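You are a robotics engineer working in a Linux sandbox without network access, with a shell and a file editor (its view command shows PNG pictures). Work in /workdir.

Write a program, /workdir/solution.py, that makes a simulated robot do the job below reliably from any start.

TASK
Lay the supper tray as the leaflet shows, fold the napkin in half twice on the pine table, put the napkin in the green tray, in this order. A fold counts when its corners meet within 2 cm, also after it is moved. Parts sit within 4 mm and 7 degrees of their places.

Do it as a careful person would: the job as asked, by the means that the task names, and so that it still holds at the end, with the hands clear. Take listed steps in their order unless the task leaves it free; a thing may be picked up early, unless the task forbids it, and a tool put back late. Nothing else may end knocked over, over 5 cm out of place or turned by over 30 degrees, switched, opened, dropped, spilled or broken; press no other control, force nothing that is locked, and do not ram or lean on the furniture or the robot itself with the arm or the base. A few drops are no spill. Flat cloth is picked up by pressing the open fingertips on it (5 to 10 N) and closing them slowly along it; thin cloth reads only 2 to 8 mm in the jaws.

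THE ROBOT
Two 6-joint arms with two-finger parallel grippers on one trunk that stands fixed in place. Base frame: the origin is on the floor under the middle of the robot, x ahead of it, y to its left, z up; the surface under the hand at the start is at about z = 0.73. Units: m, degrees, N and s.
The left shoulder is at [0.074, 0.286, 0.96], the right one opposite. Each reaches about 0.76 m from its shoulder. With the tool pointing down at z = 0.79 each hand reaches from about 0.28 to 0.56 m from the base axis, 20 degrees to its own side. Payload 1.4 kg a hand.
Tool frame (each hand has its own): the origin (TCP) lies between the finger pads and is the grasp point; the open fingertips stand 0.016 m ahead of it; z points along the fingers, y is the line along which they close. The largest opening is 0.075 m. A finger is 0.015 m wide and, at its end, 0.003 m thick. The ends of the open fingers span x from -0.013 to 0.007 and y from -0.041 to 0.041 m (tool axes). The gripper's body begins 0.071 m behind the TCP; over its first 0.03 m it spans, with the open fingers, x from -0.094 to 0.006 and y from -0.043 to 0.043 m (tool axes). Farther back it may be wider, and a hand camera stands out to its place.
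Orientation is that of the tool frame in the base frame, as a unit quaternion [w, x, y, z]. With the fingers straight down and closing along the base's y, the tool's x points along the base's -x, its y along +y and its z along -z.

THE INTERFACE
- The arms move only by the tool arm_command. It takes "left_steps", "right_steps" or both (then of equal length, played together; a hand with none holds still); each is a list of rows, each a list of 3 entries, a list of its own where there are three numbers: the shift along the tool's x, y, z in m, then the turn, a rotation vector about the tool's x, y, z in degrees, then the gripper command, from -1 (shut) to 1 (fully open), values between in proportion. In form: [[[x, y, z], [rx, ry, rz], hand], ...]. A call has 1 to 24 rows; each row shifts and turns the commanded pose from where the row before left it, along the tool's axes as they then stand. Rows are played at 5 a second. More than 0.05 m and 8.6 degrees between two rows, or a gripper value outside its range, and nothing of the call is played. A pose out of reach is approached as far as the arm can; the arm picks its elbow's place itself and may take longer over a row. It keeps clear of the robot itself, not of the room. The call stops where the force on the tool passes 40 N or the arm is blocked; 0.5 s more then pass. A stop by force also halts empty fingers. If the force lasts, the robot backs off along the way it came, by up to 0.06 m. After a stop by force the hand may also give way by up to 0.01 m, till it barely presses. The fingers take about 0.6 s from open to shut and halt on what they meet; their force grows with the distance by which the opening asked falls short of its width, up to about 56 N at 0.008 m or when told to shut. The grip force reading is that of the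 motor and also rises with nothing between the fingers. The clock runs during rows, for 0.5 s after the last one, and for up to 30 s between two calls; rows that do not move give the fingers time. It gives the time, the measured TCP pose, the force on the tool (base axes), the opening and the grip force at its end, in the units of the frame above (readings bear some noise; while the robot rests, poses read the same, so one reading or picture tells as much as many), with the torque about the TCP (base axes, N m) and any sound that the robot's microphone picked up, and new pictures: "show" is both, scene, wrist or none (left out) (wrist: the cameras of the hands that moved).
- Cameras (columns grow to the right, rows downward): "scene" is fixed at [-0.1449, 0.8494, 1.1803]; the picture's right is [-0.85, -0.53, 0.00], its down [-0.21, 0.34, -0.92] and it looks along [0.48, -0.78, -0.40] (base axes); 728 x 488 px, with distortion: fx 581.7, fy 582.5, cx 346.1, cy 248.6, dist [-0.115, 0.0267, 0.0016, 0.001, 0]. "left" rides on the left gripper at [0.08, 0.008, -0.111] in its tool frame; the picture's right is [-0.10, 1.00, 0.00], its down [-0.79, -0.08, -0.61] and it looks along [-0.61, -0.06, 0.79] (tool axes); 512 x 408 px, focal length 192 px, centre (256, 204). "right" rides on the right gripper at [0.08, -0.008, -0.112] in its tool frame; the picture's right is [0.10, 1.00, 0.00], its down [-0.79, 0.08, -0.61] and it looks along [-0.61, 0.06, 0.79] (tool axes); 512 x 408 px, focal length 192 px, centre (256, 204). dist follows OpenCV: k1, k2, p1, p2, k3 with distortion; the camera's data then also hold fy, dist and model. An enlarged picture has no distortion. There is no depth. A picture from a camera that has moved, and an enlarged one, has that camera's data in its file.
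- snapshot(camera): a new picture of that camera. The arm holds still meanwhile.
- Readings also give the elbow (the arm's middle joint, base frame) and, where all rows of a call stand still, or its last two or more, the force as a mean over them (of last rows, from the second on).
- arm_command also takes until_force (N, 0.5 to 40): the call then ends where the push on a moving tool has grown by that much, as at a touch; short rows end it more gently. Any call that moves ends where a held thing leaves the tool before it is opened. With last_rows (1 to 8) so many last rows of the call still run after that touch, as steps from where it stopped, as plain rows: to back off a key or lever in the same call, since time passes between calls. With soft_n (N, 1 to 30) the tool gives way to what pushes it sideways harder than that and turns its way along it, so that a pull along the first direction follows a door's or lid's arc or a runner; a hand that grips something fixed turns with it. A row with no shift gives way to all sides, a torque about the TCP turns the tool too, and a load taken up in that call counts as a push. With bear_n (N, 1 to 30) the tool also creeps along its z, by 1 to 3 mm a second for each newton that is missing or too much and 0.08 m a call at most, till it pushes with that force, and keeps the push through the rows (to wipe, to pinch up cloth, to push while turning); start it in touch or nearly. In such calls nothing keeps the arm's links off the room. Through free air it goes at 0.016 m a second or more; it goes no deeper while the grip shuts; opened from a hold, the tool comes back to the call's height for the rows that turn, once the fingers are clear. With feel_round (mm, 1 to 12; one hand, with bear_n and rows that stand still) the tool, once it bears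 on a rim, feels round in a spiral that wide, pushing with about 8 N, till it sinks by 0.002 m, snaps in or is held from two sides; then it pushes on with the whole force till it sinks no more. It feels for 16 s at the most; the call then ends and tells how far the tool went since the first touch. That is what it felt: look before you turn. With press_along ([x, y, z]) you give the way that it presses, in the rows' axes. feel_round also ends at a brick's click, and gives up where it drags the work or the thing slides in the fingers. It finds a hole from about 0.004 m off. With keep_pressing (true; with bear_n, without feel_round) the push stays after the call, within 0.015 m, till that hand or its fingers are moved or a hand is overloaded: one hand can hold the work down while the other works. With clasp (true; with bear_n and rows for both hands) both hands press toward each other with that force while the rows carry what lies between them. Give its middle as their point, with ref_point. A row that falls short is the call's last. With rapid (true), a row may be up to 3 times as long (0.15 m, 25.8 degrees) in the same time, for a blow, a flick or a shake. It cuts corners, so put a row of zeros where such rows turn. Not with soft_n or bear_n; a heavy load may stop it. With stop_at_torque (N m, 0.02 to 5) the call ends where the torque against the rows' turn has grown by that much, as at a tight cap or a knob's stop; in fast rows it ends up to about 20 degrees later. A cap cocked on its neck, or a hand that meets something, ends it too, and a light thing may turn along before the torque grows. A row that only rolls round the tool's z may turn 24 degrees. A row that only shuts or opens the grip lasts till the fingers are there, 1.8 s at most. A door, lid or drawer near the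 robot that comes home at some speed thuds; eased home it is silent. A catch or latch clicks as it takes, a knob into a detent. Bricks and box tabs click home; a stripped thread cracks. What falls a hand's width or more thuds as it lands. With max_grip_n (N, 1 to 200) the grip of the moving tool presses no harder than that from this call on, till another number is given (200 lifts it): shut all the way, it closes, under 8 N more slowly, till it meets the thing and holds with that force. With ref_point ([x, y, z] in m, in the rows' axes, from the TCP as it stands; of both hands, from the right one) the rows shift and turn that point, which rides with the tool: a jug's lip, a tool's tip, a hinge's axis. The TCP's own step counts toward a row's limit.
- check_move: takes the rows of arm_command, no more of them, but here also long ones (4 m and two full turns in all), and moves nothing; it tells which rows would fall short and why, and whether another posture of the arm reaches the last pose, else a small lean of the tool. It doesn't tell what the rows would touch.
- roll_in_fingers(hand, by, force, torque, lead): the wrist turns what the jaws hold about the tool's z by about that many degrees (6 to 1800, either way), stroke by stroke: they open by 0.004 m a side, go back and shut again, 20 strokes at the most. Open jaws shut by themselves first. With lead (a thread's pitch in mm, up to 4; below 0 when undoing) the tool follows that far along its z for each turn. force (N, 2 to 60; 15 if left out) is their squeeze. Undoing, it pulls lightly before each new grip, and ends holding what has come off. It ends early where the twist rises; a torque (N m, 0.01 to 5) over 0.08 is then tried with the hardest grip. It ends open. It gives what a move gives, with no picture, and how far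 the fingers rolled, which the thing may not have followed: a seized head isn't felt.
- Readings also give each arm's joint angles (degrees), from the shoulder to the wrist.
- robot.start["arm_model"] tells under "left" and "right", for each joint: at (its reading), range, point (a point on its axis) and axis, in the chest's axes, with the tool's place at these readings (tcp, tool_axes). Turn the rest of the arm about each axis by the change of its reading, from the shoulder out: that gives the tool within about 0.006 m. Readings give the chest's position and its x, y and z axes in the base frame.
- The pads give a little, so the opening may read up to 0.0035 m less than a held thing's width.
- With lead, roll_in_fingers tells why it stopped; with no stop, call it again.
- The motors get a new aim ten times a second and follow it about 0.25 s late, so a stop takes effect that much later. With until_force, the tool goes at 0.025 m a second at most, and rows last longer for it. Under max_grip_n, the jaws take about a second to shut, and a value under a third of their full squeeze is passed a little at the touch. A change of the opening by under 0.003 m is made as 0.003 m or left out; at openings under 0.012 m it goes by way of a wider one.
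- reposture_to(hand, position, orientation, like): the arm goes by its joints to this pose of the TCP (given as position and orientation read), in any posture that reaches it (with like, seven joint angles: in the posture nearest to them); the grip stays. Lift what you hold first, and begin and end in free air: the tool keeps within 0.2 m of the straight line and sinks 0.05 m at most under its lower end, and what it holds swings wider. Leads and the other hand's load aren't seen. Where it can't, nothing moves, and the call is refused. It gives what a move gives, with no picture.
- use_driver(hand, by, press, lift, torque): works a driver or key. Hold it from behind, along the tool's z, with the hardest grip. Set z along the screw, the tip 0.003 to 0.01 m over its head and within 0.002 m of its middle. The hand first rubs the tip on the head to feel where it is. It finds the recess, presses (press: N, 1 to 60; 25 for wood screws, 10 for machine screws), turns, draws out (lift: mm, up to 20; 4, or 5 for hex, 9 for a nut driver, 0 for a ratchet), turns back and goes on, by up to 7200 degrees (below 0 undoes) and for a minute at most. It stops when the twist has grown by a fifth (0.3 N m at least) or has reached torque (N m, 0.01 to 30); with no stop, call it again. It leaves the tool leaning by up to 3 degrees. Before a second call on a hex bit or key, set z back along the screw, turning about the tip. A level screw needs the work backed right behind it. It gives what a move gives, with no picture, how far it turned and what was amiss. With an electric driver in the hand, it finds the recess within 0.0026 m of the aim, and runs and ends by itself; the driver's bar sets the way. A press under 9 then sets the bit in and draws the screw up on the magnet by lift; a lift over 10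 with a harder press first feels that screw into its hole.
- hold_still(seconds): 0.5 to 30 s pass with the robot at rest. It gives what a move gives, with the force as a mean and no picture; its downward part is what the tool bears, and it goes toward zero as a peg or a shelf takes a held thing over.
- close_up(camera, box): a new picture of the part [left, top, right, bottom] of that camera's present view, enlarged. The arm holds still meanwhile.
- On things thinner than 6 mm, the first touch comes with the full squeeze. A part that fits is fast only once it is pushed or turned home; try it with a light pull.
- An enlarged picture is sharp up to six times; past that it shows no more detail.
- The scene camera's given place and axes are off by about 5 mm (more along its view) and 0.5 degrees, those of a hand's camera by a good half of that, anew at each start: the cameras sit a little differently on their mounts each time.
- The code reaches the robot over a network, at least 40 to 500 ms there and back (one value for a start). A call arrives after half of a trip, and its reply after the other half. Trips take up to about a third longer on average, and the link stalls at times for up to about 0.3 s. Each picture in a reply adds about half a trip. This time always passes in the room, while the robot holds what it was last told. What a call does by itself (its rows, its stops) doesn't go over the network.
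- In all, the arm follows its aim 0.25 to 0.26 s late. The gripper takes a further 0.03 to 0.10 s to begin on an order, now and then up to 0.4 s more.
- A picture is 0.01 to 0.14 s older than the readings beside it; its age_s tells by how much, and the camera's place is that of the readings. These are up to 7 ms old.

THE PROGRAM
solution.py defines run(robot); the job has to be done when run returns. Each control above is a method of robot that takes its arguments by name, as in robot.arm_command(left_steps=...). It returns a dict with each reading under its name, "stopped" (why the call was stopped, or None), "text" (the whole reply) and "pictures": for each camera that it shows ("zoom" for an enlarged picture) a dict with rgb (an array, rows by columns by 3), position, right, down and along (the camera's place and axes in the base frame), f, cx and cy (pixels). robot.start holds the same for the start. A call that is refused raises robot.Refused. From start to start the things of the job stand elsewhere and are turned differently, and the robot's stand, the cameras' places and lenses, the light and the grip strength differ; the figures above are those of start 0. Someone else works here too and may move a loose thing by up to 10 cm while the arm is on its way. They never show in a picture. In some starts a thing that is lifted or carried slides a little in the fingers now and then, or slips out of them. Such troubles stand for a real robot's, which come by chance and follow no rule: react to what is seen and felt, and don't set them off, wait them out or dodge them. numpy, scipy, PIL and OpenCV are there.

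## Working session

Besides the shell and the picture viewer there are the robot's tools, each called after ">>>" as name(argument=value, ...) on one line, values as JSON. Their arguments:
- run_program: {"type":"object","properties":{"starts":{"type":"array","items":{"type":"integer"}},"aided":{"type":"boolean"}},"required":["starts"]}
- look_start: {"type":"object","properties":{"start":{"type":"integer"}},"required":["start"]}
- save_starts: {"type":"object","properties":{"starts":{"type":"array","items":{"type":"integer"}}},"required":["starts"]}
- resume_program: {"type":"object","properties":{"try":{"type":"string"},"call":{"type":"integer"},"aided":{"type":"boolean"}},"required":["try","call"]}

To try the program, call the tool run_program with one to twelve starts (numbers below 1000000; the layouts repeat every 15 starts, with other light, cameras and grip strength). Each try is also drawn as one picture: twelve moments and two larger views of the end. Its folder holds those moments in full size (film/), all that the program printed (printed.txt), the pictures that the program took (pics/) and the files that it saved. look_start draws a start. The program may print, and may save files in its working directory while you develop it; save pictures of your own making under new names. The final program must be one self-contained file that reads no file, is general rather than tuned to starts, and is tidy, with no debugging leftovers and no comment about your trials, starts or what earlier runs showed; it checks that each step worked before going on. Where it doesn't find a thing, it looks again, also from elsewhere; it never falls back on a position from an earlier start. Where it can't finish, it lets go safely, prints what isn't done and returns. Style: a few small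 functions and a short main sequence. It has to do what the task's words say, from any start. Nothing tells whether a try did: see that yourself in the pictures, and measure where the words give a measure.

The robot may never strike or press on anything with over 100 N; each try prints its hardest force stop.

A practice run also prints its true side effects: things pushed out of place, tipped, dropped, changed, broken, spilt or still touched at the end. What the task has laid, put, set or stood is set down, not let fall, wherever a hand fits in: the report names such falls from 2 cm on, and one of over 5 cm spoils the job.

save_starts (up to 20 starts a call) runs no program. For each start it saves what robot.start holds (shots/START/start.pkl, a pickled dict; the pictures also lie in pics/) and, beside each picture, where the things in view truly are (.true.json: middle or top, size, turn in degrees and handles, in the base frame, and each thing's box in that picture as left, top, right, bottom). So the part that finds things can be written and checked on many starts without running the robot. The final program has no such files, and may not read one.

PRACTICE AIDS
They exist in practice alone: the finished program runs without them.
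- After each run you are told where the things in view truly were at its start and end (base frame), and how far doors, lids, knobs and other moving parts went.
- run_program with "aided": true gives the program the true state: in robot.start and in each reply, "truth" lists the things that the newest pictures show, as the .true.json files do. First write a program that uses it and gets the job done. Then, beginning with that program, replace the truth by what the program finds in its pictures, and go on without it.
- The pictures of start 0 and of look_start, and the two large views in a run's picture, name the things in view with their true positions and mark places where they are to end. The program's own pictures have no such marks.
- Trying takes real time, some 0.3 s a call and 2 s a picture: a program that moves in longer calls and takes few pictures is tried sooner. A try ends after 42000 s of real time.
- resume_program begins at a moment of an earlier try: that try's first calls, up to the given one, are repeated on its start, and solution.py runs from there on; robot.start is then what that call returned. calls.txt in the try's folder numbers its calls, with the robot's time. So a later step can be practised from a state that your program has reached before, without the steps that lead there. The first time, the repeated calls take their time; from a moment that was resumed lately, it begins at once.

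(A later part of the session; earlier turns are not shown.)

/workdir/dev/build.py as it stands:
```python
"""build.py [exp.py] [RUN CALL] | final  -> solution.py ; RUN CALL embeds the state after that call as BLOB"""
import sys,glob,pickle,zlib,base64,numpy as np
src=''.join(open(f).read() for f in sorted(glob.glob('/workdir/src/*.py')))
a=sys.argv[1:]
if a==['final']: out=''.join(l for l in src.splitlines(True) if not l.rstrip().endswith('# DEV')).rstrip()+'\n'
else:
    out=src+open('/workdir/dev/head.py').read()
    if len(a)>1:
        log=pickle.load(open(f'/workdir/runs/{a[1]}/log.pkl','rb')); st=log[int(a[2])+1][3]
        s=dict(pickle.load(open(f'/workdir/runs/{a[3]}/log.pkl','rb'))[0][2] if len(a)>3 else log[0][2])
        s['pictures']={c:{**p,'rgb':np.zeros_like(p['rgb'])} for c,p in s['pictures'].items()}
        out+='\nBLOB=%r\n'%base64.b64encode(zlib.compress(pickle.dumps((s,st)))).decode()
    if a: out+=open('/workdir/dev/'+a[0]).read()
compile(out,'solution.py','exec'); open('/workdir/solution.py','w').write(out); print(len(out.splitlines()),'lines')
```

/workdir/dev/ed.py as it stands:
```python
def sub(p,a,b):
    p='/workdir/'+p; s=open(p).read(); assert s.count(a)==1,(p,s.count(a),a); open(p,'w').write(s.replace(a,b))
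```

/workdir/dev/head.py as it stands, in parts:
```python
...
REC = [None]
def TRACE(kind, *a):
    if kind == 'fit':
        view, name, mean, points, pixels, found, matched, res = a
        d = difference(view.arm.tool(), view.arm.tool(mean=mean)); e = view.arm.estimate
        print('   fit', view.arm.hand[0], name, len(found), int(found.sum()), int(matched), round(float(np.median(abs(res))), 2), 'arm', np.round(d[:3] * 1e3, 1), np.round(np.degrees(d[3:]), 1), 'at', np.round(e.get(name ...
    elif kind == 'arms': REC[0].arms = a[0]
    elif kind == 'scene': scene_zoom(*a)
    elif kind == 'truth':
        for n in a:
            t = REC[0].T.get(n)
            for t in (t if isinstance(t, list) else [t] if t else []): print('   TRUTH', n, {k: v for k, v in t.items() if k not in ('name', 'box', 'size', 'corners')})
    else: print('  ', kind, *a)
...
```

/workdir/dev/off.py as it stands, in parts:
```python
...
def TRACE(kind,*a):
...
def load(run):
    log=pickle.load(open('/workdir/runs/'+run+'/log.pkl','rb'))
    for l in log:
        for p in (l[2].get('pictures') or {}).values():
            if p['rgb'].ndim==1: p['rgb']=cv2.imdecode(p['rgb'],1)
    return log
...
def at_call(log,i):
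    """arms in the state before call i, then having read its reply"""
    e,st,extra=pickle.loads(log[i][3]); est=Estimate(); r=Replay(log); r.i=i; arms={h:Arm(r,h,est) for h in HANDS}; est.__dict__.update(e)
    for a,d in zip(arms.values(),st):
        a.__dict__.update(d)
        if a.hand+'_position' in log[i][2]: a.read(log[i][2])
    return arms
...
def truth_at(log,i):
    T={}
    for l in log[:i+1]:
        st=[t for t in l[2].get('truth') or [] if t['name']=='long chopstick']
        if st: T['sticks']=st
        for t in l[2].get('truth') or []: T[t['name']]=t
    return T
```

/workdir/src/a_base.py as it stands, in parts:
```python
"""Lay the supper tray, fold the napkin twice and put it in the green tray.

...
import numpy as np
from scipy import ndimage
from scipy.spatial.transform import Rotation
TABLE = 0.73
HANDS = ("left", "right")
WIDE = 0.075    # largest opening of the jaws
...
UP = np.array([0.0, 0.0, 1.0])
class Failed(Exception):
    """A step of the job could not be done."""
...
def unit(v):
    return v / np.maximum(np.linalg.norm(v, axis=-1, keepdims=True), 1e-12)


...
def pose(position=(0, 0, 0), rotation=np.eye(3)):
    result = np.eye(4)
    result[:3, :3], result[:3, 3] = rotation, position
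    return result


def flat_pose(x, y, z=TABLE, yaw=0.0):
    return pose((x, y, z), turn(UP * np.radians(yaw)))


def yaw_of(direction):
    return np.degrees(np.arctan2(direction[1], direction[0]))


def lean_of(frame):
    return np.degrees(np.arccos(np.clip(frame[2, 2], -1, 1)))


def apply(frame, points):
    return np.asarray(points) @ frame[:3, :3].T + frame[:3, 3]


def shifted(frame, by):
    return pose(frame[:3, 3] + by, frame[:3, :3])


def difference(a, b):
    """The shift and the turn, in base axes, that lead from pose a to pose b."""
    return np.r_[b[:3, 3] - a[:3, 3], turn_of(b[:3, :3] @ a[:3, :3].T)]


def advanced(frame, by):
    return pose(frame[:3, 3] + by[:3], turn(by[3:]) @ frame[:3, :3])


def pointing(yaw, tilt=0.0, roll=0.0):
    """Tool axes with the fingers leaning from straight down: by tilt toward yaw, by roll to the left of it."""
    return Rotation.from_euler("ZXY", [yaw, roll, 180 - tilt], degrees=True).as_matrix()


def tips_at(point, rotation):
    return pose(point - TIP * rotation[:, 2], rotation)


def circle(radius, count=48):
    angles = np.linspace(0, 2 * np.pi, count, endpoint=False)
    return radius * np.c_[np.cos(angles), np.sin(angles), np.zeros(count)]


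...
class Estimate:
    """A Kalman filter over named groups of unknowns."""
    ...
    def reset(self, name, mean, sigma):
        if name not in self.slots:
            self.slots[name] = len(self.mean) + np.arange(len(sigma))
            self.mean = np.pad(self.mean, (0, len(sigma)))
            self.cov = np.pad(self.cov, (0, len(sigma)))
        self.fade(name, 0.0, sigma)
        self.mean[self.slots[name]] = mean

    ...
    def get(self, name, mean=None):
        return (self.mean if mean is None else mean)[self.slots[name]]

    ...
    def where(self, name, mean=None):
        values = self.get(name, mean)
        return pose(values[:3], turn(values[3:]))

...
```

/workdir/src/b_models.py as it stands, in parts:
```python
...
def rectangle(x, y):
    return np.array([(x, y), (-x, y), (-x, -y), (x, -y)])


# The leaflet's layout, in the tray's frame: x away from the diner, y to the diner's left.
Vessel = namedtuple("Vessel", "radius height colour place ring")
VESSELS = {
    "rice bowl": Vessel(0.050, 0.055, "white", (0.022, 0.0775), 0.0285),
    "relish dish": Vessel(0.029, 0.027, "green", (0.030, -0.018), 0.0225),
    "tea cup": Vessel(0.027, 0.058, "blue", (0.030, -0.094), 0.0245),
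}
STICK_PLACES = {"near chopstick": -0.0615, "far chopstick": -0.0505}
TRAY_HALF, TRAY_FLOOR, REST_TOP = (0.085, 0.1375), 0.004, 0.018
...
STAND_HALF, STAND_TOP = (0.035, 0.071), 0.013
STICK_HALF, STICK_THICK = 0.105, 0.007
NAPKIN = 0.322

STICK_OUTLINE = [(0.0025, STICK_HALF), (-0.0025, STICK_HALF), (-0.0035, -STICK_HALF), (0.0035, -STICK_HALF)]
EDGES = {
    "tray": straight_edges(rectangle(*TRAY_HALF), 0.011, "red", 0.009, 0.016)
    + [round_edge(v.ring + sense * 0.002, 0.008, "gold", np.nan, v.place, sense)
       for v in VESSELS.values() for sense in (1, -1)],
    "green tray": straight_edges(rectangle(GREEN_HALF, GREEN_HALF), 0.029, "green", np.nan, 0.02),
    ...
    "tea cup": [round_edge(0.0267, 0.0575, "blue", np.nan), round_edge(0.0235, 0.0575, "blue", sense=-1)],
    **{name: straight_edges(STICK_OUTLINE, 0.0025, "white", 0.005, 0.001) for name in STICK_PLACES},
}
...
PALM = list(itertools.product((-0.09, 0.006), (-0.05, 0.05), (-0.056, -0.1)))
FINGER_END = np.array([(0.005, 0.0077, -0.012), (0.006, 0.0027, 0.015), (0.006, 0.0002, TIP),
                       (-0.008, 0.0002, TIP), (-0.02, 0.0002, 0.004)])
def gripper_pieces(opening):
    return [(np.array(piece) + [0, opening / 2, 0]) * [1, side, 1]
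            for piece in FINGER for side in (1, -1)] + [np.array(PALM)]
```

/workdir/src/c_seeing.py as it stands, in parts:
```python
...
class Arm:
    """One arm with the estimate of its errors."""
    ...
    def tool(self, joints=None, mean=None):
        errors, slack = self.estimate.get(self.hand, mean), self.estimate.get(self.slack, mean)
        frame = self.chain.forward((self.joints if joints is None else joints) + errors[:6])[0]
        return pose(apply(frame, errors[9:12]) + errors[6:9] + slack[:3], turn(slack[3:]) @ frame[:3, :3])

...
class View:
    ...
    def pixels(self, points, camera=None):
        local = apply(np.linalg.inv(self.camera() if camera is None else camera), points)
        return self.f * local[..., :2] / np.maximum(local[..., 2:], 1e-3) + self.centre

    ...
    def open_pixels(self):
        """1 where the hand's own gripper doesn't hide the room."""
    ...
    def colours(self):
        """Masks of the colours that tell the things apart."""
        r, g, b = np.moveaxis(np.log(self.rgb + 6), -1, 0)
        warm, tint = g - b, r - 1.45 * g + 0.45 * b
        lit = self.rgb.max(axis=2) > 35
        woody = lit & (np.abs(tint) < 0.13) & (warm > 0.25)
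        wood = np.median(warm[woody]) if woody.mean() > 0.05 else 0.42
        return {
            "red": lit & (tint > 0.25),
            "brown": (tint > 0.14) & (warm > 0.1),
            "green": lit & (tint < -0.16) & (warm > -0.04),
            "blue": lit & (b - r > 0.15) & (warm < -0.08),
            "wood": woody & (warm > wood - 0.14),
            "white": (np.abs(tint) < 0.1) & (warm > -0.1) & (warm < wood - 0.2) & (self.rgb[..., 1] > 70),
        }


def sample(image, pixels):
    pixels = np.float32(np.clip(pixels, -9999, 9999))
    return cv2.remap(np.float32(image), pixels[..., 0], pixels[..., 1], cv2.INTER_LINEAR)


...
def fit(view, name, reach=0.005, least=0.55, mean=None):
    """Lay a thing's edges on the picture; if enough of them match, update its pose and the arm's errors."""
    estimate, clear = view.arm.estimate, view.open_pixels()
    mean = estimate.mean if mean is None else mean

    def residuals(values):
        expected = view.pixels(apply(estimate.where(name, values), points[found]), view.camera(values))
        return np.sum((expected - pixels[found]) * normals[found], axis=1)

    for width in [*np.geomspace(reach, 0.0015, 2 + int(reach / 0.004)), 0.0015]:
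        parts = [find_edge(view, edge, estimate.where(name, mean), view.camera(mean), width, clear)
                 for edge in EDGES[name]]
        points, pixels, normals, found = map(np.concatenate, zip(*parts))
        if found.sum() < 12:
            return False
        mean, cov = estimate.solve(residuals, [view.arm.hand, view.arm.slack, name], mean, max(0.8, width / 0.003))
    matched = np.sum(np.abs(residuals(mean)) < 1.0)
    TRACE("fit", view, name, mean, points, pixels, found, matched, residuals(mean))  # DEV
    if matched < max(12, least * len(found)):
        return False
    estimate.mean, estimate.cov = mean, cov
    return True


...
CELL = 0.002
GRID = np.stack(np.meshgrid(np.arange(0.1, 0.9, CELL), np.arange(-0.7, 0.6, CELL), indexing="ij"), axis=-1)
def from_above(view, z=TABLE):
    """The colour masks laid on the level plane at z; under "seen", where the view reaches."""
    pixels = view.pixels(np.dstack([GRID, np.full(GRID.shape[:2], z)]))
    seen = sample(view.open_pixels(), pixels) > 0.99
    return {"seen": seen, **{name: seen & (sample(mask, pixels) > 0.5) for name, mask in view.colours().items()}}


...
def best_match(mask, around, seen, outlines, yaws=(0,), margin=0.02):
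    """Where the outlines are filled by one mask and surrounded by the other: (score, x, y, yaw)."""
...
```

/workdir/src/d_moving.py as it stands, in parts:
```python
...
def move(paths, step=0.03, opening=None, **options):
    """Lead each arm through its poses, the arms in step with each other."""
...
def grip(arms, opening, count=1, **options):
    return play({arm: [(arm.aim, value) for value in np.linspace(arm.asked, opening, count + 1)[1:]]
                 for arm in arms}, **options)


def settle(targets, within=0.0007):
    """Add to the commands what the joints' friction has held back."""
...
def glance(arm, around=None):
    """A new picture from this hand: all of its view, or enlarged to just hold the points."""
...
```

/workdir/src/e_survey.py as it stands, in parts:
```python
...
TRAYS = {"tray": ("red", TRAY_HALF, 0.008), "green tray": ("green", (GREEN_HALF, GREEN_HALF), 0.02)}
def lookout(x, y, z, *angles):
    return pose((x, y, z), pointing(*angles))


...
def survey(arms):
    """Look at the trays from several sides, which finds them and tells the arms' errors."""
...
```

View /workdir/dev/m1.jpg

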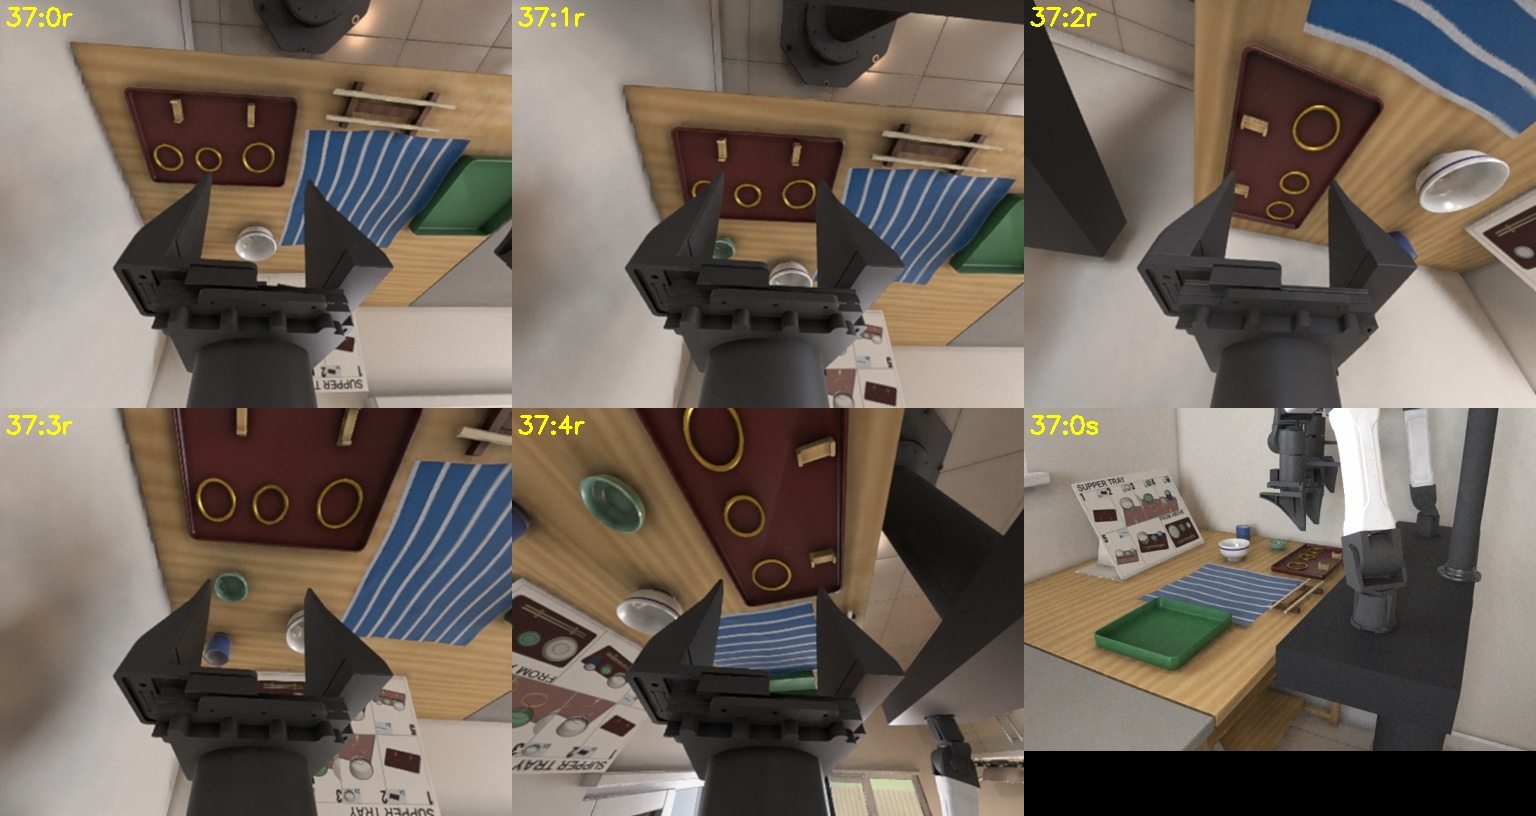

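```bash
cd /workdir; cat > src/f_finding.py <<'EOF'
# ---------------------------------------------------------------- finding the tableware

STANDING = [0.02, 0.02, 0.0005, 0.01, 0.01]
HELD = [0.008, 0.008, 0.008, 0.12, 0.12]
# Places to look at, in the tray's frame.
SEARCHED = [(0.17, 0, 0), (0.29, 0, 0), (-0.03, 0.3, 0), (0.2, 0.15, 0), (0, 0.15, 0), (0, 0, 0)]


def believe(estimate, name, frame, sigma):
    estimate.put(name, frame, sigma + [1e-4 if name in VESSELS else 0.1])


def place_of(estimate, name):
    return estimate.where("tray") @ pose(PLACES[name])


def find_wall(view):
    """Take in where the table ends to the right of the tray."""
    estimate, masks = view.arm.estimate, from_above(view)
    x, y = estimate.get("tray")[:2]
    rows, ys = np.abs(GRID[:, 0, 0] - x - 0.15) < 0.2, GRID[0, :, 1]
    bare = masks["wood"][rows].sum(axis=0) <= 0.25 * masks["seen"][rows].sum(axis=0)
    estimate.reset("wall", ys[bare & (ys < y - TRAY_HALF[1] - 0.02)].max(), [0.01])
    TRACE("wall", estimate.get("wall") - y)  # DEV


def spot_vessel(view, name):
    """The place with the best round rim of the right size and colour."""
    vessel = VESSELS[name]
    masks = from_above(view, TABLE + vessel.height)
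    dx, dy = np.gradient(cv2.GaussianBlur(np.log(masks["rgb"] + 10), (0, 0), 0.8), axis=(0, 1))
    grain = np.sum((dx + 1j * dy) ** 2, axis=2) / (np.sum(dx ** 2 + dy ** 2, axis=2) + 0.003) * masks["seen"]
    cells = np.add.outer(np.arange(-30, 31), 1j * np.arange(-30, 31)) * CELL
    ring = np.exp(-((np.abs(cells) - vessel.radius + 0.0005) / CELL) ** 2)
    roundness = signal.fftconvolve(grain, ring * np.exp(-2j * np.angle(cells)) / ring.sum(), "same").real
    colour = cv2.GaussianBlur(np.float32(masks[vessel.colour]), (0, 0), 0.7 * vessel.radius / CELL)
    score = roundness * np.minimum(colour / vessel.share, 1)
    cell = np.unravel_index(score.argmax(), score.shape)
    TRACE("spot", name, round(score[cell], 2), round(colour[cell], 2), GRID[cell])  # DEV
    return flat_pose(*GRID[cell]) if score[cell] > 0.35 else None


def spot_stick(view, name):
    """The pose of the best pale line, other than the one that the other chopstick makes."""
    estimate, height = view.arm.estimate, TABLE + STAND_TOP + STICK_THICK / 2
    masks = from_above(view, height)
    pale = np.log(masks["rgb"].min(axis=2) + 10)
    ridge = cv2.morphologyEx(pale, cv2.MORPH_TOPHAT, np.ones((8, 8))) > 0.16
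    ridge &= ~ndimage.binary_dilation(masks["blue"], iterations=4)
    for other in STICKS:
        if other != name and other in estimate.slots:
            local = np.abs((GRID - estimate.get(other)[:2]) @ estimate.where(other)[:2, :2])
            ridge &= (local[..., 0] > 0.007) | (local[..., 1] > STICK_HALF + 0.01)
    ground = masks["wood"] | masks["brown"] | masks["red"]
    score, x, y, yaw = best_match(ridge, ground, masks["seen"], [rectangle(0.002, STICK_HALF)], range(-45, 46, 2))
    TRACE("spot", name, np.round([score, x, y, yaw], 3))  # DEV
    return flat_pose(x, y, height, yaw) if score > 0.15 else None


def find(view, name):
    """Search the whole view for a piece of tableware."""
    estimate = view.arm.estimate
    frame = (spot_vessel if name in VESSELS else spot_stick)(view, name)
    if frame is None:
        return False
    believe(estimate, name, frame, STANDING)
    return fit(view, name, 0.008)


def overlook(arm, point, distance=0.32):
    """A pose from which the hand's camera has the point in the middle of its free view."""
    yaw = yaw_of(point - arm.chain.points[0])
    sight = arm.mount[:3, 3] + distance * np.array([-0.2, 0, 0.98])
    targets = [pose(point - pointing(yaw, tilt) @ sight, pointing(yaw, tilt)) for tilt in range(-10, 46, 5)]
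    return max(targets, key=lambda target: min(arm.room(target), 25))


def search(arm, names):
    """Look where the things were seen last, and then from elsewhere, till they are found."""
    estimate, missing = arm.estimate, list(names)
    tray = estimate.where("tray")
    points = [estimate.get(name)[:3] for name in names if name in estimate.slots]
    for point in points + list(apply(tray, SEARCHED if names[0] in VESSELS else SEARCHED[2:])):
        move({arm: [overlook(arm, np.array([point[0], max(point[1], tray[1, 3] - 0.03), TABLE]))]}, opening=WIDE)
        view = look(arm)
        if "wall" not in estimate.slots:
            find_wall(view)
        missing = [name for name in missing if not find(view, name)]
        if not missing:
            return
    raise Failed(f"the {missing[0]} was not found")


def look(arm):
    """A new picture; the trays in it tell the arm's present errors."""
    view = glance(arm)
    view.trays = [name for name in TRAYS if fit(view, name, 0.006)]
    return view


EOF
cat > src/g_laying.py <<'EOF'
# ---------------------------------------------------------------- laying the tray

HOVER = 0.05


def holds(name):
    """Ways to hold a thing, as the tilt and the tool's pose in the thing's frame."""
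    if name in STICKS:
        return [(tilt, tips_at(np.array([0, -0.012 * side, -0.004]), pointing(90 * side, tilt)))
                for side in (1, -1) for tilt in (0, -10, 10, -20, 20)]
    vessel, tilts = VESSELS[name], (0, 10, 20, 30, 35, 40, 45, 50)
    if 2 * vessel.radius < WIDE:
        return [(tilt, pose((-0.002, 0, 0.7 * vessel.height + 0.007), pointing(0, tilt))) for tilt in tilts]
    return [(tilt, tips_at(np.array([0.0002 * tilt - 0.005, side * (vessel.radius - 0.005), vessel.height - 0.015]),
                           pointing(0, tilt, -12 * side))) for side in (1, -1) for tilt in tilts]


def hand_points(opening):
    """Points all over the hand, in the tool's frame."""
    return np.concatenate([np.linspace(a, b, 5) for piece in gripper_pieces(opening) + WRIST
                           for a, b in itertools.combinations(np.array(piece), 2)])


def clearance(estimate, points, but=None):
    """How far the points stay from the wall and from the vessels."""
    gaps = [points[:, 1].min() - estimate.get("wall")[0]]
    for name, vessel in VESSELS.items():
        if name != but:
            x, y, z = (points - estimate.get(name)[:3]).T
            gaps.append(np.maximum(np.hypot(x, y) - vessel.radius, z - vessel.height).min())
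    return min(gaps)


def plan_grip(arm, name):
    """The hold that suits both where the thing is and its place, and its spin at either end."""
    estimate, plans = arm.estimate, []
    spins = np.arange(-135, 136, 15) if name in VESSELS else np.zeros(1)
    hands = [hand_points(opening) for opening in OPENINGS[name][::2]]

    def cost(tool, hand):
        gap = clearance(estimate, apply(tool, hand), name)
        room = min(arm.room(tool), arm.room(shifted(tool, HOVER * UP))) if gap > 0.003 else -1
        return 0.01 / min(gap, 0.02) + 8 / min(room, 35) if room > 2 else np.inf

    for tilt, hold in holds(name):
        pick, put = ([cost(frame @ flat_pose(0, 0, 0, spin) @ hold, hand) for spin in spins]
                     for frame, hand in zip((level(estimate.where(name)), place_of(estimate, name)), hands))
        costs = np.add.outer(pick, put) + np.abs(np.subtract.outer(spins, spins)) / 300 + abs(tilt) / 50
        i, j = np.unravel_index(costs.argmin(), costs.shape)
        plans.append((costs[i, j], hold, spins[i], spins[j], tilt))
    least, hold, pick, put, tilt = min(plans, key=lambda plan: plan[0])
    TRACE("plan", name, round(least, 2), "tilt", tilt, "spins", pick, put, hold[:3, 3])  # DEV
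    if np.isinf(least):
        raise Failed(f"the {name} can't be reached")
    return hold, flat_pose(0, 0, 0, pick), flat_pose(0, 0, 0, put)


def plan_way(arm, name, hold, begin, end):
    """The lowest and then the shortest way on which the hand and its load pass the other things."""
    points = np.r_[hand_points(OPENINGS[name][1]), apply(np.linalg.inv(hold), BODIES[name])]
    way = difference(begin, end)
    bends = sorted(itertools.product((0.5, 0.25, 0.75), np.arange(-0.12, 0.13, 0.02)), key=lambda b: abs(b[1]))
    for height in (0.024, 0.045, 0.08):
        for share, aside in bends:
            bend = shifted(advanced(begin, share * way), aside * unit(np.cross(UP, way[:3])))
            path = [shifted(frame, height * UP) for frame in (begin, bend, end)]
            passed = (advanced(a, part * difference(a, b))
                      for a, b in zip(path, path[1:]) for part in np.linspace(0, 1, 9))
            needed = min(0.012, *(clearance(arm.estimate, apply(frame, points), name) - 0.002 for frame in path[::2]))
            if all(clearance(arm.estimate, apply(frame, points), name) > needed for frame in passed) \
                    and arm.room(path[1]) > 2:
                TRACE("way", height, share, round(aside, 2), round(needed, 3))  # DEV
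                return path
    raise Failed(f"there is no free way for the {name}")


def measure(arm, name, frame, sigma):
    """Find a thing close to where it is expected, in an enlarged picture."""
    believe(arm.estimate, name, frame, sigma)
    around = np.concatenate([apply(frame, BODIES[name]) + margin for margin in circle(0.015, 4)])
    return fit(glance(arm, around), name, 0.005 if name in STICKS else 0.008)


def holding(arm, name):
    return 0.4 < arm.opening / OPENINGS[name][1] < 2.5


def pick_up(arm, name):
    """Take a thing and carry it to above its place; the hold, or None if the thing got away."""
    estimate = arm.estimate
    hold, pick, put = plan_grip(arm, name)
    travel(arm, shifted(level(estimate.where(name)) @ pick @ hold, HOVER * UP), OPENINGS[name][0])
    look(arm)
    if not measure(arm, name, level(estimate.where(name)), STANDING):
        TRACE("LOST")  # DEV
    grasp = level(estimate.where(name)) @ pick @ hold
    move({arm: [shifted(grasp, 0.03 * UP)]}, step=0.015)
    settle({arm: shifted(grasp, 0.03 * UP)}, 0.002)
    move({arm: [grasp]}, step=0.01)
    settle({arm: grasp}, 0.0012)
    TRACE("picture", arm, name)  # DEV
    grip([arm], 0.0, 4, max_grip_n=30)
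    path = plan_way(arm, name, hold, grasp, place_of(estimate, name) @ put @ hold)
    move({arm: path[:1]}, step=0.008)
    TRACE("picture", arm, name)  # DEV
    move({arm: path[1:]}, step=0.02)
    return put @ hold


def set_down(arm, name, hold):
    """See how the thing lies in the fingers, and lower it onto its place."""
    estimate = arm.estimate
    for height in (0.012, 0.008):
        look(arm)
        if measure(arm, name, arm.tool() @ np.linalg.inv(hold), HELD):
            hold = np.linalg.inv(estimate.where(name)) @ arm.tool()
        TRACE("error", arm, name)  # DEV
        target = place_of(estimate, name) @ hold
        move({arm: [shifted(target, height * UP)]}, step=0.01)
        settle({arm: shifted(target, height * UP)})
    move({arm: [shifted(target, -0.001 * UP)]}, step=0.004)
    TRACE("picture", arm, name)  # DEV
    grip([arm], OPENINGS[name][2], 2)
    move({arm: [shifted(target, HOVER * UP)]}, step=0.012)


def travel(arm, target, opening):
    """Go to a pose by way of a height that is clear of all that stands on the table."""
    above = [shifted(frame, max(0, TABLE + 0.11 - frame[2, 3]) * UP) for frame in (arm.tool(), target)]
    move({arm: [frame for frame in above if arm.room(frame) > 0] + [target]}, opening=opening)


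EOF
python3 - <<'EOF'
import sys; sys.path.insert(0,'/workdir/dev')
from ed import sub
sub('src/a_base.py','from scipy import ndimage','from scipy import ndimage, signal')
sub('src/a_base.py','''def lean_of(frame):''','''def level(frame):
    return flat_pose(*frame[:3, 3], yaw_of(frame[:3, 0]))


def lean_of(frame):''')
sub('src/b_models.py','"radius height colour place ring")','"radius height colour share place ring")')
sub('src/b_models.py','0.055, "white", (','0.055, "white", 0.3, (')
sub('src/b_models.py','0.027, "green", (','0.027, "green", 0.3, (')
sub('src/b_models.py','0.058, "blue", (','0.058, "navy", 0.05, (')
sub('src/b_models.py','STICK_PLACES = {"near chopstick": -0.0615, "far chopstick": -0.0505}','STICKS = {"first chopstick": -0.0505, "second chopstick": -0.0615}')
sub('src/b_models.py','for name in STICK_PLACES}','for name in STICKS}')
sub('src/b_models.py','''NAPKIN = 0.322
''','''NAPKIN = 0.322
PLACES = {**{name: (*vessel.place, TRAY_FLOOR) for name, vessel in VESSELS.items()},
          **{name: (x, 0, REST_TOP + STICK_THICK / 2) for name, x in STICKS.items()}}
# The jaws' opening before a thing is taken, while it is held, and to let it go.
OPENINGS = {"rice bowl": (0.03, 0.005, 0.02), "relish dish": (WIDE, 0.057, 0.068), "tea cup": (WIDE, 0.053, 0.066),
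            **{name: (0.02, 0.006, 0.0095) for name in STICKS}}
''')
sub('src/b_models.py','''EDGES = {''','''BODIES = {**{name: np.r_[circle(v.ring), circle(0.9 * v.radius) + v.height / 2 * UP, circle(v.radius) + v.height * UP]
             for name, v in VESSELS.items()},
          **{name: np.linspace((0, -STICK_HALF, 0), (0, STICK_HALF, 0)) for name in STICKS}}
EDGES = {''')
sub('src/b_models.py','''FINGER_END =''','''WRIST = [list(itertools.product((0.0, 0.1), (-0.025, 0.025), (-0.1, -0.135))),
         list(itertools.product((-0.09, 0.0), (-0.045, 0.045), (-0.1, -0.2)))]
FINGER_END =''')
sub('src/c_seeing.py','''            "blue": lit & (b - r > 0.15) & (warm < -0.08),''','''            "blue": lit & (b - r > 0.15) & (warm < -0.08),
            "navy": (warm < -0.12) & (np.abs(tint) < 0.12),''')
sub('src/c_seeing.py','''    return {"seen": seen, **{name: seen & (sample(mask, pixels) > 0.5) for name, mask in view.colours().items()}}''','''    masks = {name: seen & (sample(mask, pixels) > 0.5) for name, mask in view.colours().items()}
    return {"seen": seen, "rgb": sample(view.rgb, pixels), **masks}''')
sub('src/c_seeing.py','''    estimate, clear = view.arm.estimate, view.open_pixels()
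''','''    estimate, clear = view.arm.estimate, view.open_pixels()
    for other in VESSELS.keys() & estimate.slots.keys() - {name}:
        outline = view.pixels(apply(estimate.where(other), BODIES[other]))
        if np.abs(outline).max() < 1e4:
            cv2.fillConvexPoly(clear, cv2.convexHull(np.int32(outline)), 0)
''')
sub('dev/head.py','''    elif kind == 'scene':''','''    elif kind == 'picture': a[0].robot.snapshot(camera=a[0].hand); TRACE('error', *a)
    elif kind == 'error':
        arm, n = a; e = arm.estimate; T = REC[0].T
        if 'supper tray' not in T: return
        tr = T['supper tray']; W = np.linalg.inv(flat_pose(*tr['centre'][:2], TABLE, tr['yaw'] + 90)); L = np.linalg.inv(e.where('tray')) @ e.where(n)
        h = VESSELS[n].height / 2 if n in VESSELS else 0; c = apply(L, [0, 0, h])
        t = T[n] if n in VESSELS else min(T['sticks'], key=lambda t: np.linalg.norm(apply(W, t['centre']) - c))
        print('   ERR', n, 'est-true', np.round((c - apply(W, t['centre'])) * 1e3, 1), 'true-place', np.round((apply(W, t['centre']) - PLACES[n] - UP * h) * 1e3, 1), 'tilt', round(lean_of(L), 1), t.get('tilt'), 'yaw', round(yaw_of(L[:3, 0]), 1), t.get('yaw'))
    elif kind == 'scene':''')
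EOF
cat > dev/t7.py <<'EOF'
from off import *
import json
log=load('008_start37'); VERB[0]=True
for n in range(15):
    arms=at_call(log,5); arm=arms['right']; e=arm.estimate; e.mean[e.slots['right']]=0
    T={}
    for f in glob.glob(f'/workdir/shots/{n}/pics/*.true.json'):
        d=json.load(open(f)); d=d if isinstance(d,list) else d.get('things') or d.get('truth')
        for t in d: T[t['name']]=t
    e.put('tray',flat_pose(*T['supper tray']['centre'][:2]),[.001]*6); e.reset('wall',T['supper tray']['centre'][1]-.19,[.01])
    for k in VESSELS: believe(e,k,flat_pose(*T[k]['centre'][:2]),STANDING)
    s=T['long chopstick']; believe(e,'second chopstick',flat_pose(*s['centre'],s['yaw']%180-90),STANDING)
    print('--',n,[round(arm.room(overlook(arm,p))) for p in apply(e.where('tray'),SEARCHED)],[round(overlook(arm,p)[2,3],2) for p in apply(e.where('tray'),SEARCHED)])
    for k in [*VESSELS,'second chopstick']:
        t0=time.time()
        try:
            hold,a,b=plan_grip(arm,k); plan_way(arm,k,hold,e.where(k)@a@hold,place_of(e,k)@b@hold)
        except Failed as x: print('FAIL',x)
        believe(e,k,place_of(e,k),STANDING)
        if n==0: print(time.time()-t0)
EOF
cd dev; python3 t7.py | sed 's/\[.*\] *$//; s/np.float64//g' | paste -s -d' ' | sed 's/-- /\n/g; s/  */ /g; s/plan //g;s/rice \|relish \|tea \|second chop//g'
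```

```text
0 bowl 1.46 tilt 0 spins 60 60 way 0.024 0.5 0.0 0.012 2.6318275928497314 dish 2.44 tilt 20 spins 0 -75 way 0.024 0.5 -0.12 0.012 0.6008374691009521 cup 1.78 tilt 0 spins 30 30 way 0.024 0.5 0.0 0.012 0.49857044219970703 stick 1.57 tilt 0 spins 0.0 0.0 way 0.024 0.5 0.0 0.012 0.07461094856262207 
1 bowl 1.46 tilt 0 spins 45 45 way 0.024 0.5 0.0 0.012 dish 2.03 tilt 20 spins -45 -75 way 0.024 0.5 -0.08 0.012 cup 1.71 tilt 0 spins 30 30 way 0.024 0.5 0.0 0.012 stick 1.73 tilt 0 spins 0.0 0.0 way 0.024 0.5 0.0 0.012 
2 bowl 1.46 tilt 0 spins 60 60 way 0.024 0.5 0.0 0.012 dish 1.85 tilt 0 spins -90 -90 way 0.024 0.5 0.0 0.012 cup 1.91 tilt 20 spins -60 -75 way 0.024 0.5 0.0 0.012 stick 1.54 tilt 0 spins 0.0 0.0 way 0.024 0.5 -0.02 0.012 
3 bowl 1.46 tilt 0 spins 60 60 way 0.024 0.5 0.0 0.012 dish 1.46 tilt 0 spins -90 -90 way 0.024 0.5 0.0 0.012 cup 2.6 tilt 35 spins -90 -90 way 0.024 0.5 0.0 0.012 stick 1.78 tilt 0 spins 0.0 0.0 way 0.024 0.5 -0.02 0.012 
4 bowl 1.46 tilt 0 spins 75 75 way 0.024 0.5 0.0 0.012 dish 1.64 tilt 0 spins -105 -90 way 0.024 0.5 0.0 0.012 cup 2.19 tilt 35 spins -30 -30 way 0.024 0.5 0.0 0.012 stick 1.52 tilt 0 spins 0.0 0.0 way 0.024 0.5 -0.04 0.012 
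5 bowl 1.46 tilt 0 spins 75 75 way 0.024 0.5 0.0 0.012 dish 2.72 tilt 45 spins 30 60 way 0.024 0.5 0.0 0.012 cup 2.41 tilt 40 spins -15 -30 way 0.024 0.5 0.0 0.012 stick 1.49 tilt 0 spins 0.0 0.0 way 0.024 0.5 0.0 0.012 
6 bowl 1.46 tilt 0 spins 60 60 way 0.024 0.5 0.0 0.012 dish 2.89 tilt 45 spins 0 60 way 0.08 0.5 0.0 0.012 cup 1.77 tilt 0 spins 30 30 way 0.024 0.5 0.0 0.012 stick 1.54 tilt 0 spins 0.0 0.0 way 0.024 0.25 -0.02 0.012 
7 bowl 1.46 tilt 0 spins -75 -75 way 0.024 0.5 0.0 0.012 dish 1.58 tilt 0 spins -90 -90 way 0.024 0.5 0.0 0.012 cup 2.44 tilt 40 spins -15 -30 way 0.024 0.5 0.0 0.012 stick 1.46 tilt 0 spins 0.0 0.0 way 0.024 0.5 0.0 0.012 
8 bowl 1.46 tilt 0 spins 60 60 way 0.024 0.5 0.0 0.012 dish 1.46 tilt 0 spins -90 -90 way 0.024 0.5 0.0 0.012 cup 1.91 tilt 20 spins -75 -75 way 0.024 0.5 0.0 0.012 stick 1.74 tilt 0 spins 0.0 0.0 way 0.024 0.5 -0.02 0.012 
9 bowl 1.46 tilt 0 spins -75 -75 way 0.024 0.5 0.0 0.012 dish 2.87 tilt 45 spins -15 60 way 0.045 0.25 -0.04 0.012 cup 1.91 tilt 20 spins -60 -75 way 0.024 0.5 0.0 0.012 stick 1.48 tilt 0 spins 0.0 0.0 way 0.024 0.5 -0.02 0.012 
10 bowl 1.46 tilt 0 spins 75 75 way 0.024 0.5 0.0 0.012 dish 1.84 tilt 10 spins -90 -90 way 0.024 0.5 0.0 0.012 cup 2.21 tilt 35 spins -30 -30 way 0.024 0.5 0.0 0.012 stick 1.71 tilt 0 spins 0.0 0.0 way 0.024 0.25 -0.02 0.012 
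11 bowl 1.5 tilt 0 spins 75 75 way 0.024 0.5 0.0 0.012 dish 3.48 tilt 40 spins -75 60 way 0.045 0.5 0.0 0.012 cup 1.85 tilt 0 spins 30 30 way 0.024 0.5 0.0 0.012 stick 1.73 tilt 0 spins 0.0 0.0 way 0.024 0.5 -0.02 0.012 
12 bowl 1.46 tilt 0 spins -30 -30 way 0.024 0.5 0.0 0.012 dish 2.28 tilt 20 spins -15 -75 way 0.024 0.5 0.0 0.012 cup 1.69 tilt 0 spins 30 30 way 0.024 0.5 0.0 0.012 stick 2.05 tilt 0 spins 0.0 0.0 way 0.024 0.5 -0.02 0.012 
13 bowl 1.46 tilt 0 spins 60 60 way 0.024 0.5 0.0 0.012 dish 1.78 tilt 0 spins -105 -90 way 0.024 0.5 0.0 0.012 cup 2.62 tilt 35 spins -90 -90 way 0.024 0.5 0.0 0.01 stick 1.77 tilt 0 spins 0.0 0.0 way 0.024 0.5 -0.02 0.012 
14 bowl 1.62 tilt 0 spins 60 60 way 0.024 0.5 0.0 0.012 dish 2.24 tilt 20 spins 0 -75 way 0.024 0.5 0.02 0.012 cup 1.97 tilt 10 spins 0 -30 way 0.024 0.5 0.0 0.012 stick 1.8 tilt 0 spins 0.0 0.0 way 0.024 0.5 -0.02 0.012
```

```bash
cd /workdir; ls src; cat > dev/e7.py <<'EOF'
def main(r):
    est=Estimate(); arms=[Arm(r,h,est) for h in HANDS]; r.arms=arms; left,right=arms
    survey(arms)
    move({left:[lookout(.33,.33,.93,0,0)]})
    def true_frame(n):
        W=est.where('tray')@np.linalg.inv(flat_pose(*r.T['supper tray']['centre'][:2]))
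        return W@flat_pose(*r.T[n]['centre'][:2])
    try: search(right,list(VESSELS))
    except Failed as x: print('SEARCH FAILED',x)
    for n in VESSELS:
        if n in est.slots: TRACE('error',right,n)
        if n not in est.slots or np.linalg.norm(est.get(n)[:3]-true_frame(n)[:3,3])>.015: print('USING TRUTH',n); believe(est,n,true_frame(n),STANDING)
    for n in PLACES:
        if n in STICKS: search(right,[n]); TRACE('error',right,n)
        hold=pick_up(right,n); print('HELD',right.opening)
        set_down(right,n,hold)
        look(right); measure(right,n,place_of(est,n),[.004,.004,.002,.05,.05]); print('FINAL',end=''); TRACE('error',right,n)
EOF
python3 dev/build.py e7.py
```

```text
a_base.py
b_models.py
c_seeing.py
d_moving.py
e_survey.py
f_finding.py
g_laying.py
952 lines
```

>>> run_program(starts=[45,50,53,56,59,51], aided=true)

```text
start 45: the program ran to its end; ended at 71 s after 42 calls; force stops 0; side effects: none; picture: runs/009_start45/film.png
truly, at the start (base frame, m): rice bowl middle [0.555, -0.229, 0.757], turned 175.0 degrees; relish dish middle [0.62, -0.396, 0.743], turned 120.0 degrees; tea cup middle [0.498, -0.352, 0.759], turned 41.0 degrees; long chopstick middle [0.271, 0.068, 0.747], turned 75.0 degrees; long chopstick middle [0.308, 0.058, 0.747], turned 75.0 degrees; napkin middle [0.53, 0.02, 0.73], its own corners [[0.693, -0.151, 0.731], [0.698, 0.172, 0.731], [0.376, 0.184, 0.731], [0.37, -0.138, 0.731]], 100% lying open; pine table top [0.598, -0.01, 0.73], turned 90.0 degrees; basket top [0.486, 0.309, 0.735], turned -77.0 degrees; chopstick stand middle [0.29, 0.063, 0.736], turned -105.0 degrees; supper tray middle [0.333, -0.285, 0.742], turned -90.0 degrees; green tray middle [0.486, 0.309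, 0.745], turned -77.0 degrees
truly, at the end (base frame, m): rice bowl middle [0.624, -0.283, 0.757], turned 174.0 degrees; relish dish middle [0.62, -0.396, 0.743], turned 120.0 degrees; tea cup middle [0.498, -0.352, 0.759], turned 41.0 degrees; long chopstick middle [0.271, 0.068, 0.747], turned 75.0 degrees; long chopstick middle [0.308, 0.058, 0.747], turned 75.0 degrees; napkin middle [0.53, 0.02, 0.73], its own corners [[0.693, -0.151, 0.731], [0.698, 0.172, 0.731], [0.376, 0.184, 0.731], [0.37, -0.138, 0.731]], 100% lying open; pine table top [0.598, -0.01, 0.73], turned 90.0 degrees; basket top [0.486, 0.309, 0.735], turned -77.0 degrees; green tray middle [0.486, 0.309, 0.745], turned -77.0 degrees; supper tray middle [0.333, -0.285, 0.742], turned -90.0 degrees; chopstick stand middle [0.29, 0.063, 0.736], turned -105.0 degrees; supper tray leaflet middle [0.827, -0.09, 0.863], turned -89.0 degrees; lunch box leaflet middle [0.577, -0.225, 0.498], turned -90.0 degrees

start 50: the program ran to its end; ended at 253 s after 179 calls; force stops 0; side effects: none; picture: runs/009_start50/film.png
truly, at the start (base frame, m): rice bowl middle [0.551, -0.182, 0.757], turned -3.0 degrees; relish dish middle [0.693, -0.255, 0.743], turned -23.0 degrees; tea cup middle [0.689, -0.398, 0.759], turned 164.0 degrees; long chopstick middle [0.317, 0.026, 0.747], turned 75.0 degrees; long chopstick middle [0.354, 0.016, 0.747], turned 75.0 degrees; napkin middle [0.565, 0.021, 0.73], its own corners [[0.734, -0.143, 0.731], [0.727, 0.179, 0.731], [0.404, 0.177, 0.731], [0.412, -0.144, 0.731]], 100% lying open; pine table top [0.648, -0.01, 0.73], turned 90.0 degrees; basket top [0.406, 0.296, 0.735], turned -75.0 degrees; chopstick stand middle [0.335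, 0.021, 0.736], turned -105.0 degrees; green tray middle [0.406, 0.296, 0.745], turned -75.0 degrees; supper tray middle [0.383, -0.285, 0.742], turned -90.0 degrees
truly, at the end (base frame, m): rice bowl middle [0.407, -0.207, 0.762], turned 1.0 degrees; relish dish middle [0.413, -0.302, 0.748], turned -9.0 degrees; tea cup middle [0.414, -0.379, 0.764], turned 149.0 degrees; long chopstick middle [0.319, -0.285, 0.753], turned 89.0 degrees; long chopstick middle [0.335, -0.256, 0.753], turned 91.0 degrees; napkin middle [0.565, 0.021, 0.73], its own corners [[0.734, -0.143, 0.731], [0.727, 0.179, 0.731], [0.404, 0.178, 0.731], [0.412, -0.144, 0.731]], 100% lying open; pine table top [0.648, -0.01, 0.73], turned 90.0 degrees; basket top [0.406, 0.296, 0.735], turned -75.0 degrees; supper tray middle [0.383, -0.285, 0.742], turned -90.0 degrees; green tray middle [0.406, 0.296, 0.745], turned -75.0 degrees; chopstick stand middle [0.335, 0.021, 0.736], turned -105.0 degrees

start 53: the program ran to its end; ended at 186 s after 168 calls; force stops 0; side effects: none; picture: runs/009_start53/film.png
truly, at the start (base frame, m): rice bowl middle [0.533, -0.195, 0.757], turned -135.0 degrees; relish dish middle [0.445, -0.322, 0.743], turned 145.0 degrees; tea cup middle [0.55, -0.338, 0.759], turned -26.0 degrees; long chopstick middle [0.235, 0.055, 0.747], turned 88.0 degrees; long chopstick middle [0.273, 0.053, 0.747], turned 88.0 degrees; napkin middle [0.487, 0.024, 0.731], its own corners [[0.653, -0.145, 0.731], [0.654, 0.178, 0.731], [0.331, 0.186, 0.731], [0.33, -0.137, 0.731]], 100% lying open; pine table top [0.548, -0.01, 0.73], turned 90.0 degrees; basket top [0.354, 0.319, 0.735], turned -100.0 degrees; chopstick stand middle [0.254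, 0.054, 0.736], turned -92.0 degrees; supper tray middle [0.283, -0.285, 0.742], turned -90.0 degrees; green tray middle [0.354, 0.319, 0.745], turned -100.0 degrees
truly, at the end (base frame, m): rice bowl middle [0.306, -0.208, 0.762], turned -134.0 degrees; relish dish middle [0.313, -0.304, 0.748], turned 145.0 degrees; tea cup middle [0.313, -0.38, 0.764], turned -25.0 degrees; long chopstick middle [0.218, -0.285, 0.753], turned 90.0 degrees; long chopstick middle [0.236, -0.284, 0.753], turned 90.0 degrees; napkin middle [0.487, 0.024, 0.731], its own corners [[0.653, -0.145, 0.731], [0.654, 0.178, 0.731], [0.331, 0.186, 0.731], [0.33, -0.137, 0.731]], 100% lying open; pine table top [0.548, -0.01, 0.73], turned 90.0 degrees; basket top [0.354, 0.319, 0.735], turned -100.0 degrees; supper tray middle [0.283, -0.285, 0.742], turned -90.0 degrees; green tray middle [0.354, 0.319, 0.745], turned -100.0 degrees; chopstick stand middle [0.254, 0.054, 0.736], turned -92.0 degrees

start 56: the program ran to its end; ended at 132 s after 109 calls; force stops 0; side effects: none; picture: runs/009_start56/film.png
truly, at the start (base frame, m): rice bowl middle [0.57, -0.18, 0.757], turned -69.0 degrees; relish dish middle [0.514, -0.416, 0.743], turned 4.0 degrees; tea cup middle [0.516, -0.33, 0.759], turned -162.0 degrees; long chopstick middle [0.223, 0.01, 0.747], turned 101.0 degrees; long chopstick middle [0.26, 0.017, 0.747], turned 101.0 degrees; napkin middle [0.452, 0.048, 0.73], its own corners [[0.608, -0.129, 0.731], [0.627, 0.193, 0.731], [0.305, 0.218, 0.731], [0.286, -0.104, 0.731]], 100% lying open; pine table top [0.548, -0.01, 0.73], turned 90.0 degrees; basket top [0.296, 0.334, 0.735], turned -92.0 degrees; chopstick stand middle [0.242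, 0.013, 0.736], turned -79.0 degrees; supper tray middle [0.283, -0.285, 0.742], turned -90.0 degrees; green tray middle [0.296, 0.334, 0.745], turned -92.0 degrees
truly, at the end (base frame, m): rice bowl middle [0.306, -0.206, 0.762], turned -70.0 degrees; relish dish middle [0.314, -0.302, 0.748], turned -57.0 degrees; tea cup middle [0.311, -0.379, 0.764], turned -178.0 degrees; long chopstick middle [0.223, 0.01, 0.747], turned 101.0 degrees; long chopstick middle [0.26, 0.017, 0.747], turned 101.0 degrees; napkin middle [0.452, 0.048, 0.73], its own corners [[0.608, -0.129, 0.731], [0.627, 0.193, 0.731], [0.305, 0.218, 0.731], [0.286, -0.104, 0.731]], 100% lying open; pine table top [0.548, -0.01, 0.73], turned 90.0 degrees; basket top [0.296, 0.334, 0.735], turned -92.0 degrees; chopstick stand middle [0.242, 0.013, 0.736], turned -79.0 degrees; green tray middle [0.296, 0.334, 0.745], turned -92.0 degrees; supper tray middle [0.283, -0.285, 0.742], turned -90.0 degrees

start 59: the program ran to its end; ended at 227 s after 164 calls; force stops 0; side effects: none; picture: runs/009_start59/film.png
truly, at the start (base frame, m): rice bowl middle [0.632, -0.486, 0.757], turned 58.0 degrees; relish dish middle [0.623, -0.267, 0.743], turned 57.0 degrees; tea cup middle [0.487, -0.494, 0.759], turned -146.0 degrees; long chopstick middle [0.266, -0.039, 0.747], turned 115.0 degrees; long chopstick middle [0.301, -0.023, 0.747], turned 115.0 degrees; napkin middle [0.518, -0.054, 0.731], its own corners [[0.684, -0.222, 0.731], [0.684, 0.1, 0.731], [0.365, 0.099, 0.753], [0.362, -0.216, 0.731]], 100% lying open; pine table top [0.598, -0.11, 0.73], turned 90.0 degrees; basket top [0.373, 0.207, 0.735], turned -82.0 degrees; chopstick stand middle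 [0.284, -0.031, 0.736], turned -65.0 degrees; supper tray middle [0.333, -0.385, 0.742], turned -90.0 degrees; green tray middle [0.373, 0.207, 0.745], turned -82.0 degrees
truly, at the end (base frame, m): rice bowl middle [0.357, -0.307, 0.766], turned 57.0 degrees; relish dish middle [0.364, -0.404, 0.748], turned 0.0 degrees; tea cup middle [0.364, -0.481, 0.764], turned -161.0 degrees; long chopstick middle [0.287, -0.385, 0.753], turned 90.0 degrees; long chopstick middle [0.272, -0.386, 0.753], turned 91.0 degrees; napkin middle [0.518, -0.054, 0.731], its own corners [[0.684, -0.222, 0.731], [0.684, 0.1, 0.731], [0.365, 0.099, 0.753], [0.362, -0.216, 0.731]], 100% lying open; pine table top [0.598, -0.11, 0.73], turned 90.0 degrees; basket top [0.373, 0.207, 0.735], turned -82.0 degrees; supper tray middle [0.334, -0.385, 0.742], turned -90.0 degrees; green tray middle [0.373, 0.207, 0.745], turned -82.0 degrees; chopstick stand middle [0.284, -0.031, 0.736], turned -65.0 degrees

start 51: the program ran to its end; ended at 213 s after 176 calls; force stops 0; side effects: none; picture: runs/009_start51/film.png
truly, at the start (base frame, m): rice bowl middle [0.517, -0.218, 0.757], turned -164.0 degrees; relish dish middle [0.717, -0.376, 0.743], turned 162.0 degrees; tea cup middle [0.495, -0.363, 0.759], turned 15.0 degrees; long chopstick middle [0.286, -0.032, 0.747], turned 96.0 degrees; long chopstick middle [0.324, -0.028, 0.747], turned 96.0 degrees; napkin middle [0.481, -0.026, 0.74], its own corners [[0.608, -0.142, 0.731], [0.602, 0.091, 0.731], [0.378, 0.108, 0.731], [0.386, -0.133, 0.731]], 55% lying open; pine table top [0.598, -0.06, 0.73], turned 90.0 degrees; basket top [0.439, 0.25, 0.735], turned -102.0 degrees; chopstick stand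 middle [0.305, -0.03, 0.736], turned -84.0 degrees; supper tray middle [0.333, -0.335, 0.742], turned -90.0 degrees; green tray middle [0.439, 0.25, 0.745], turned -102.0 degrees
truly, at the end (base frame, m): rice bowl middle [0.357, -0.257, 0.762], turned -162.0 degrees; relish dish middle [0.365, -0.352, 0.748], turned -168.0 degrees; tea cup middle [0.363, -0.429, 0.764], turned 15.0 degrees; long chopstick middle [0.271, -0.334, 0.753], turned 90.0 degrees; long chopstick middle [0.287, -0.333, 0.753], turned 90.0 degrees; napkin middle [0.481, -0.026, 0.74], its own corners [[0.608, -0.142, 0.731], [0.602, 0.091, 0.731], [0.378, 0.108, 0.731], [0.386, -0.133, 0.731]], 55% lying open; pine table top [0.598, -0.06, 0.73], turned 90.0 degrees; basket top [0.439, 0.25, 0.735], turned -102.0 degrees; supper tray middle [0.333, -0.335, 0.742], turned -90.0 degrees; green tray middle [0.439, 0.25, 0.745], turned -102.0 degrees; chopstick stand middle [0.305, -0.03, 0.736], turned -84.0 degrees
```

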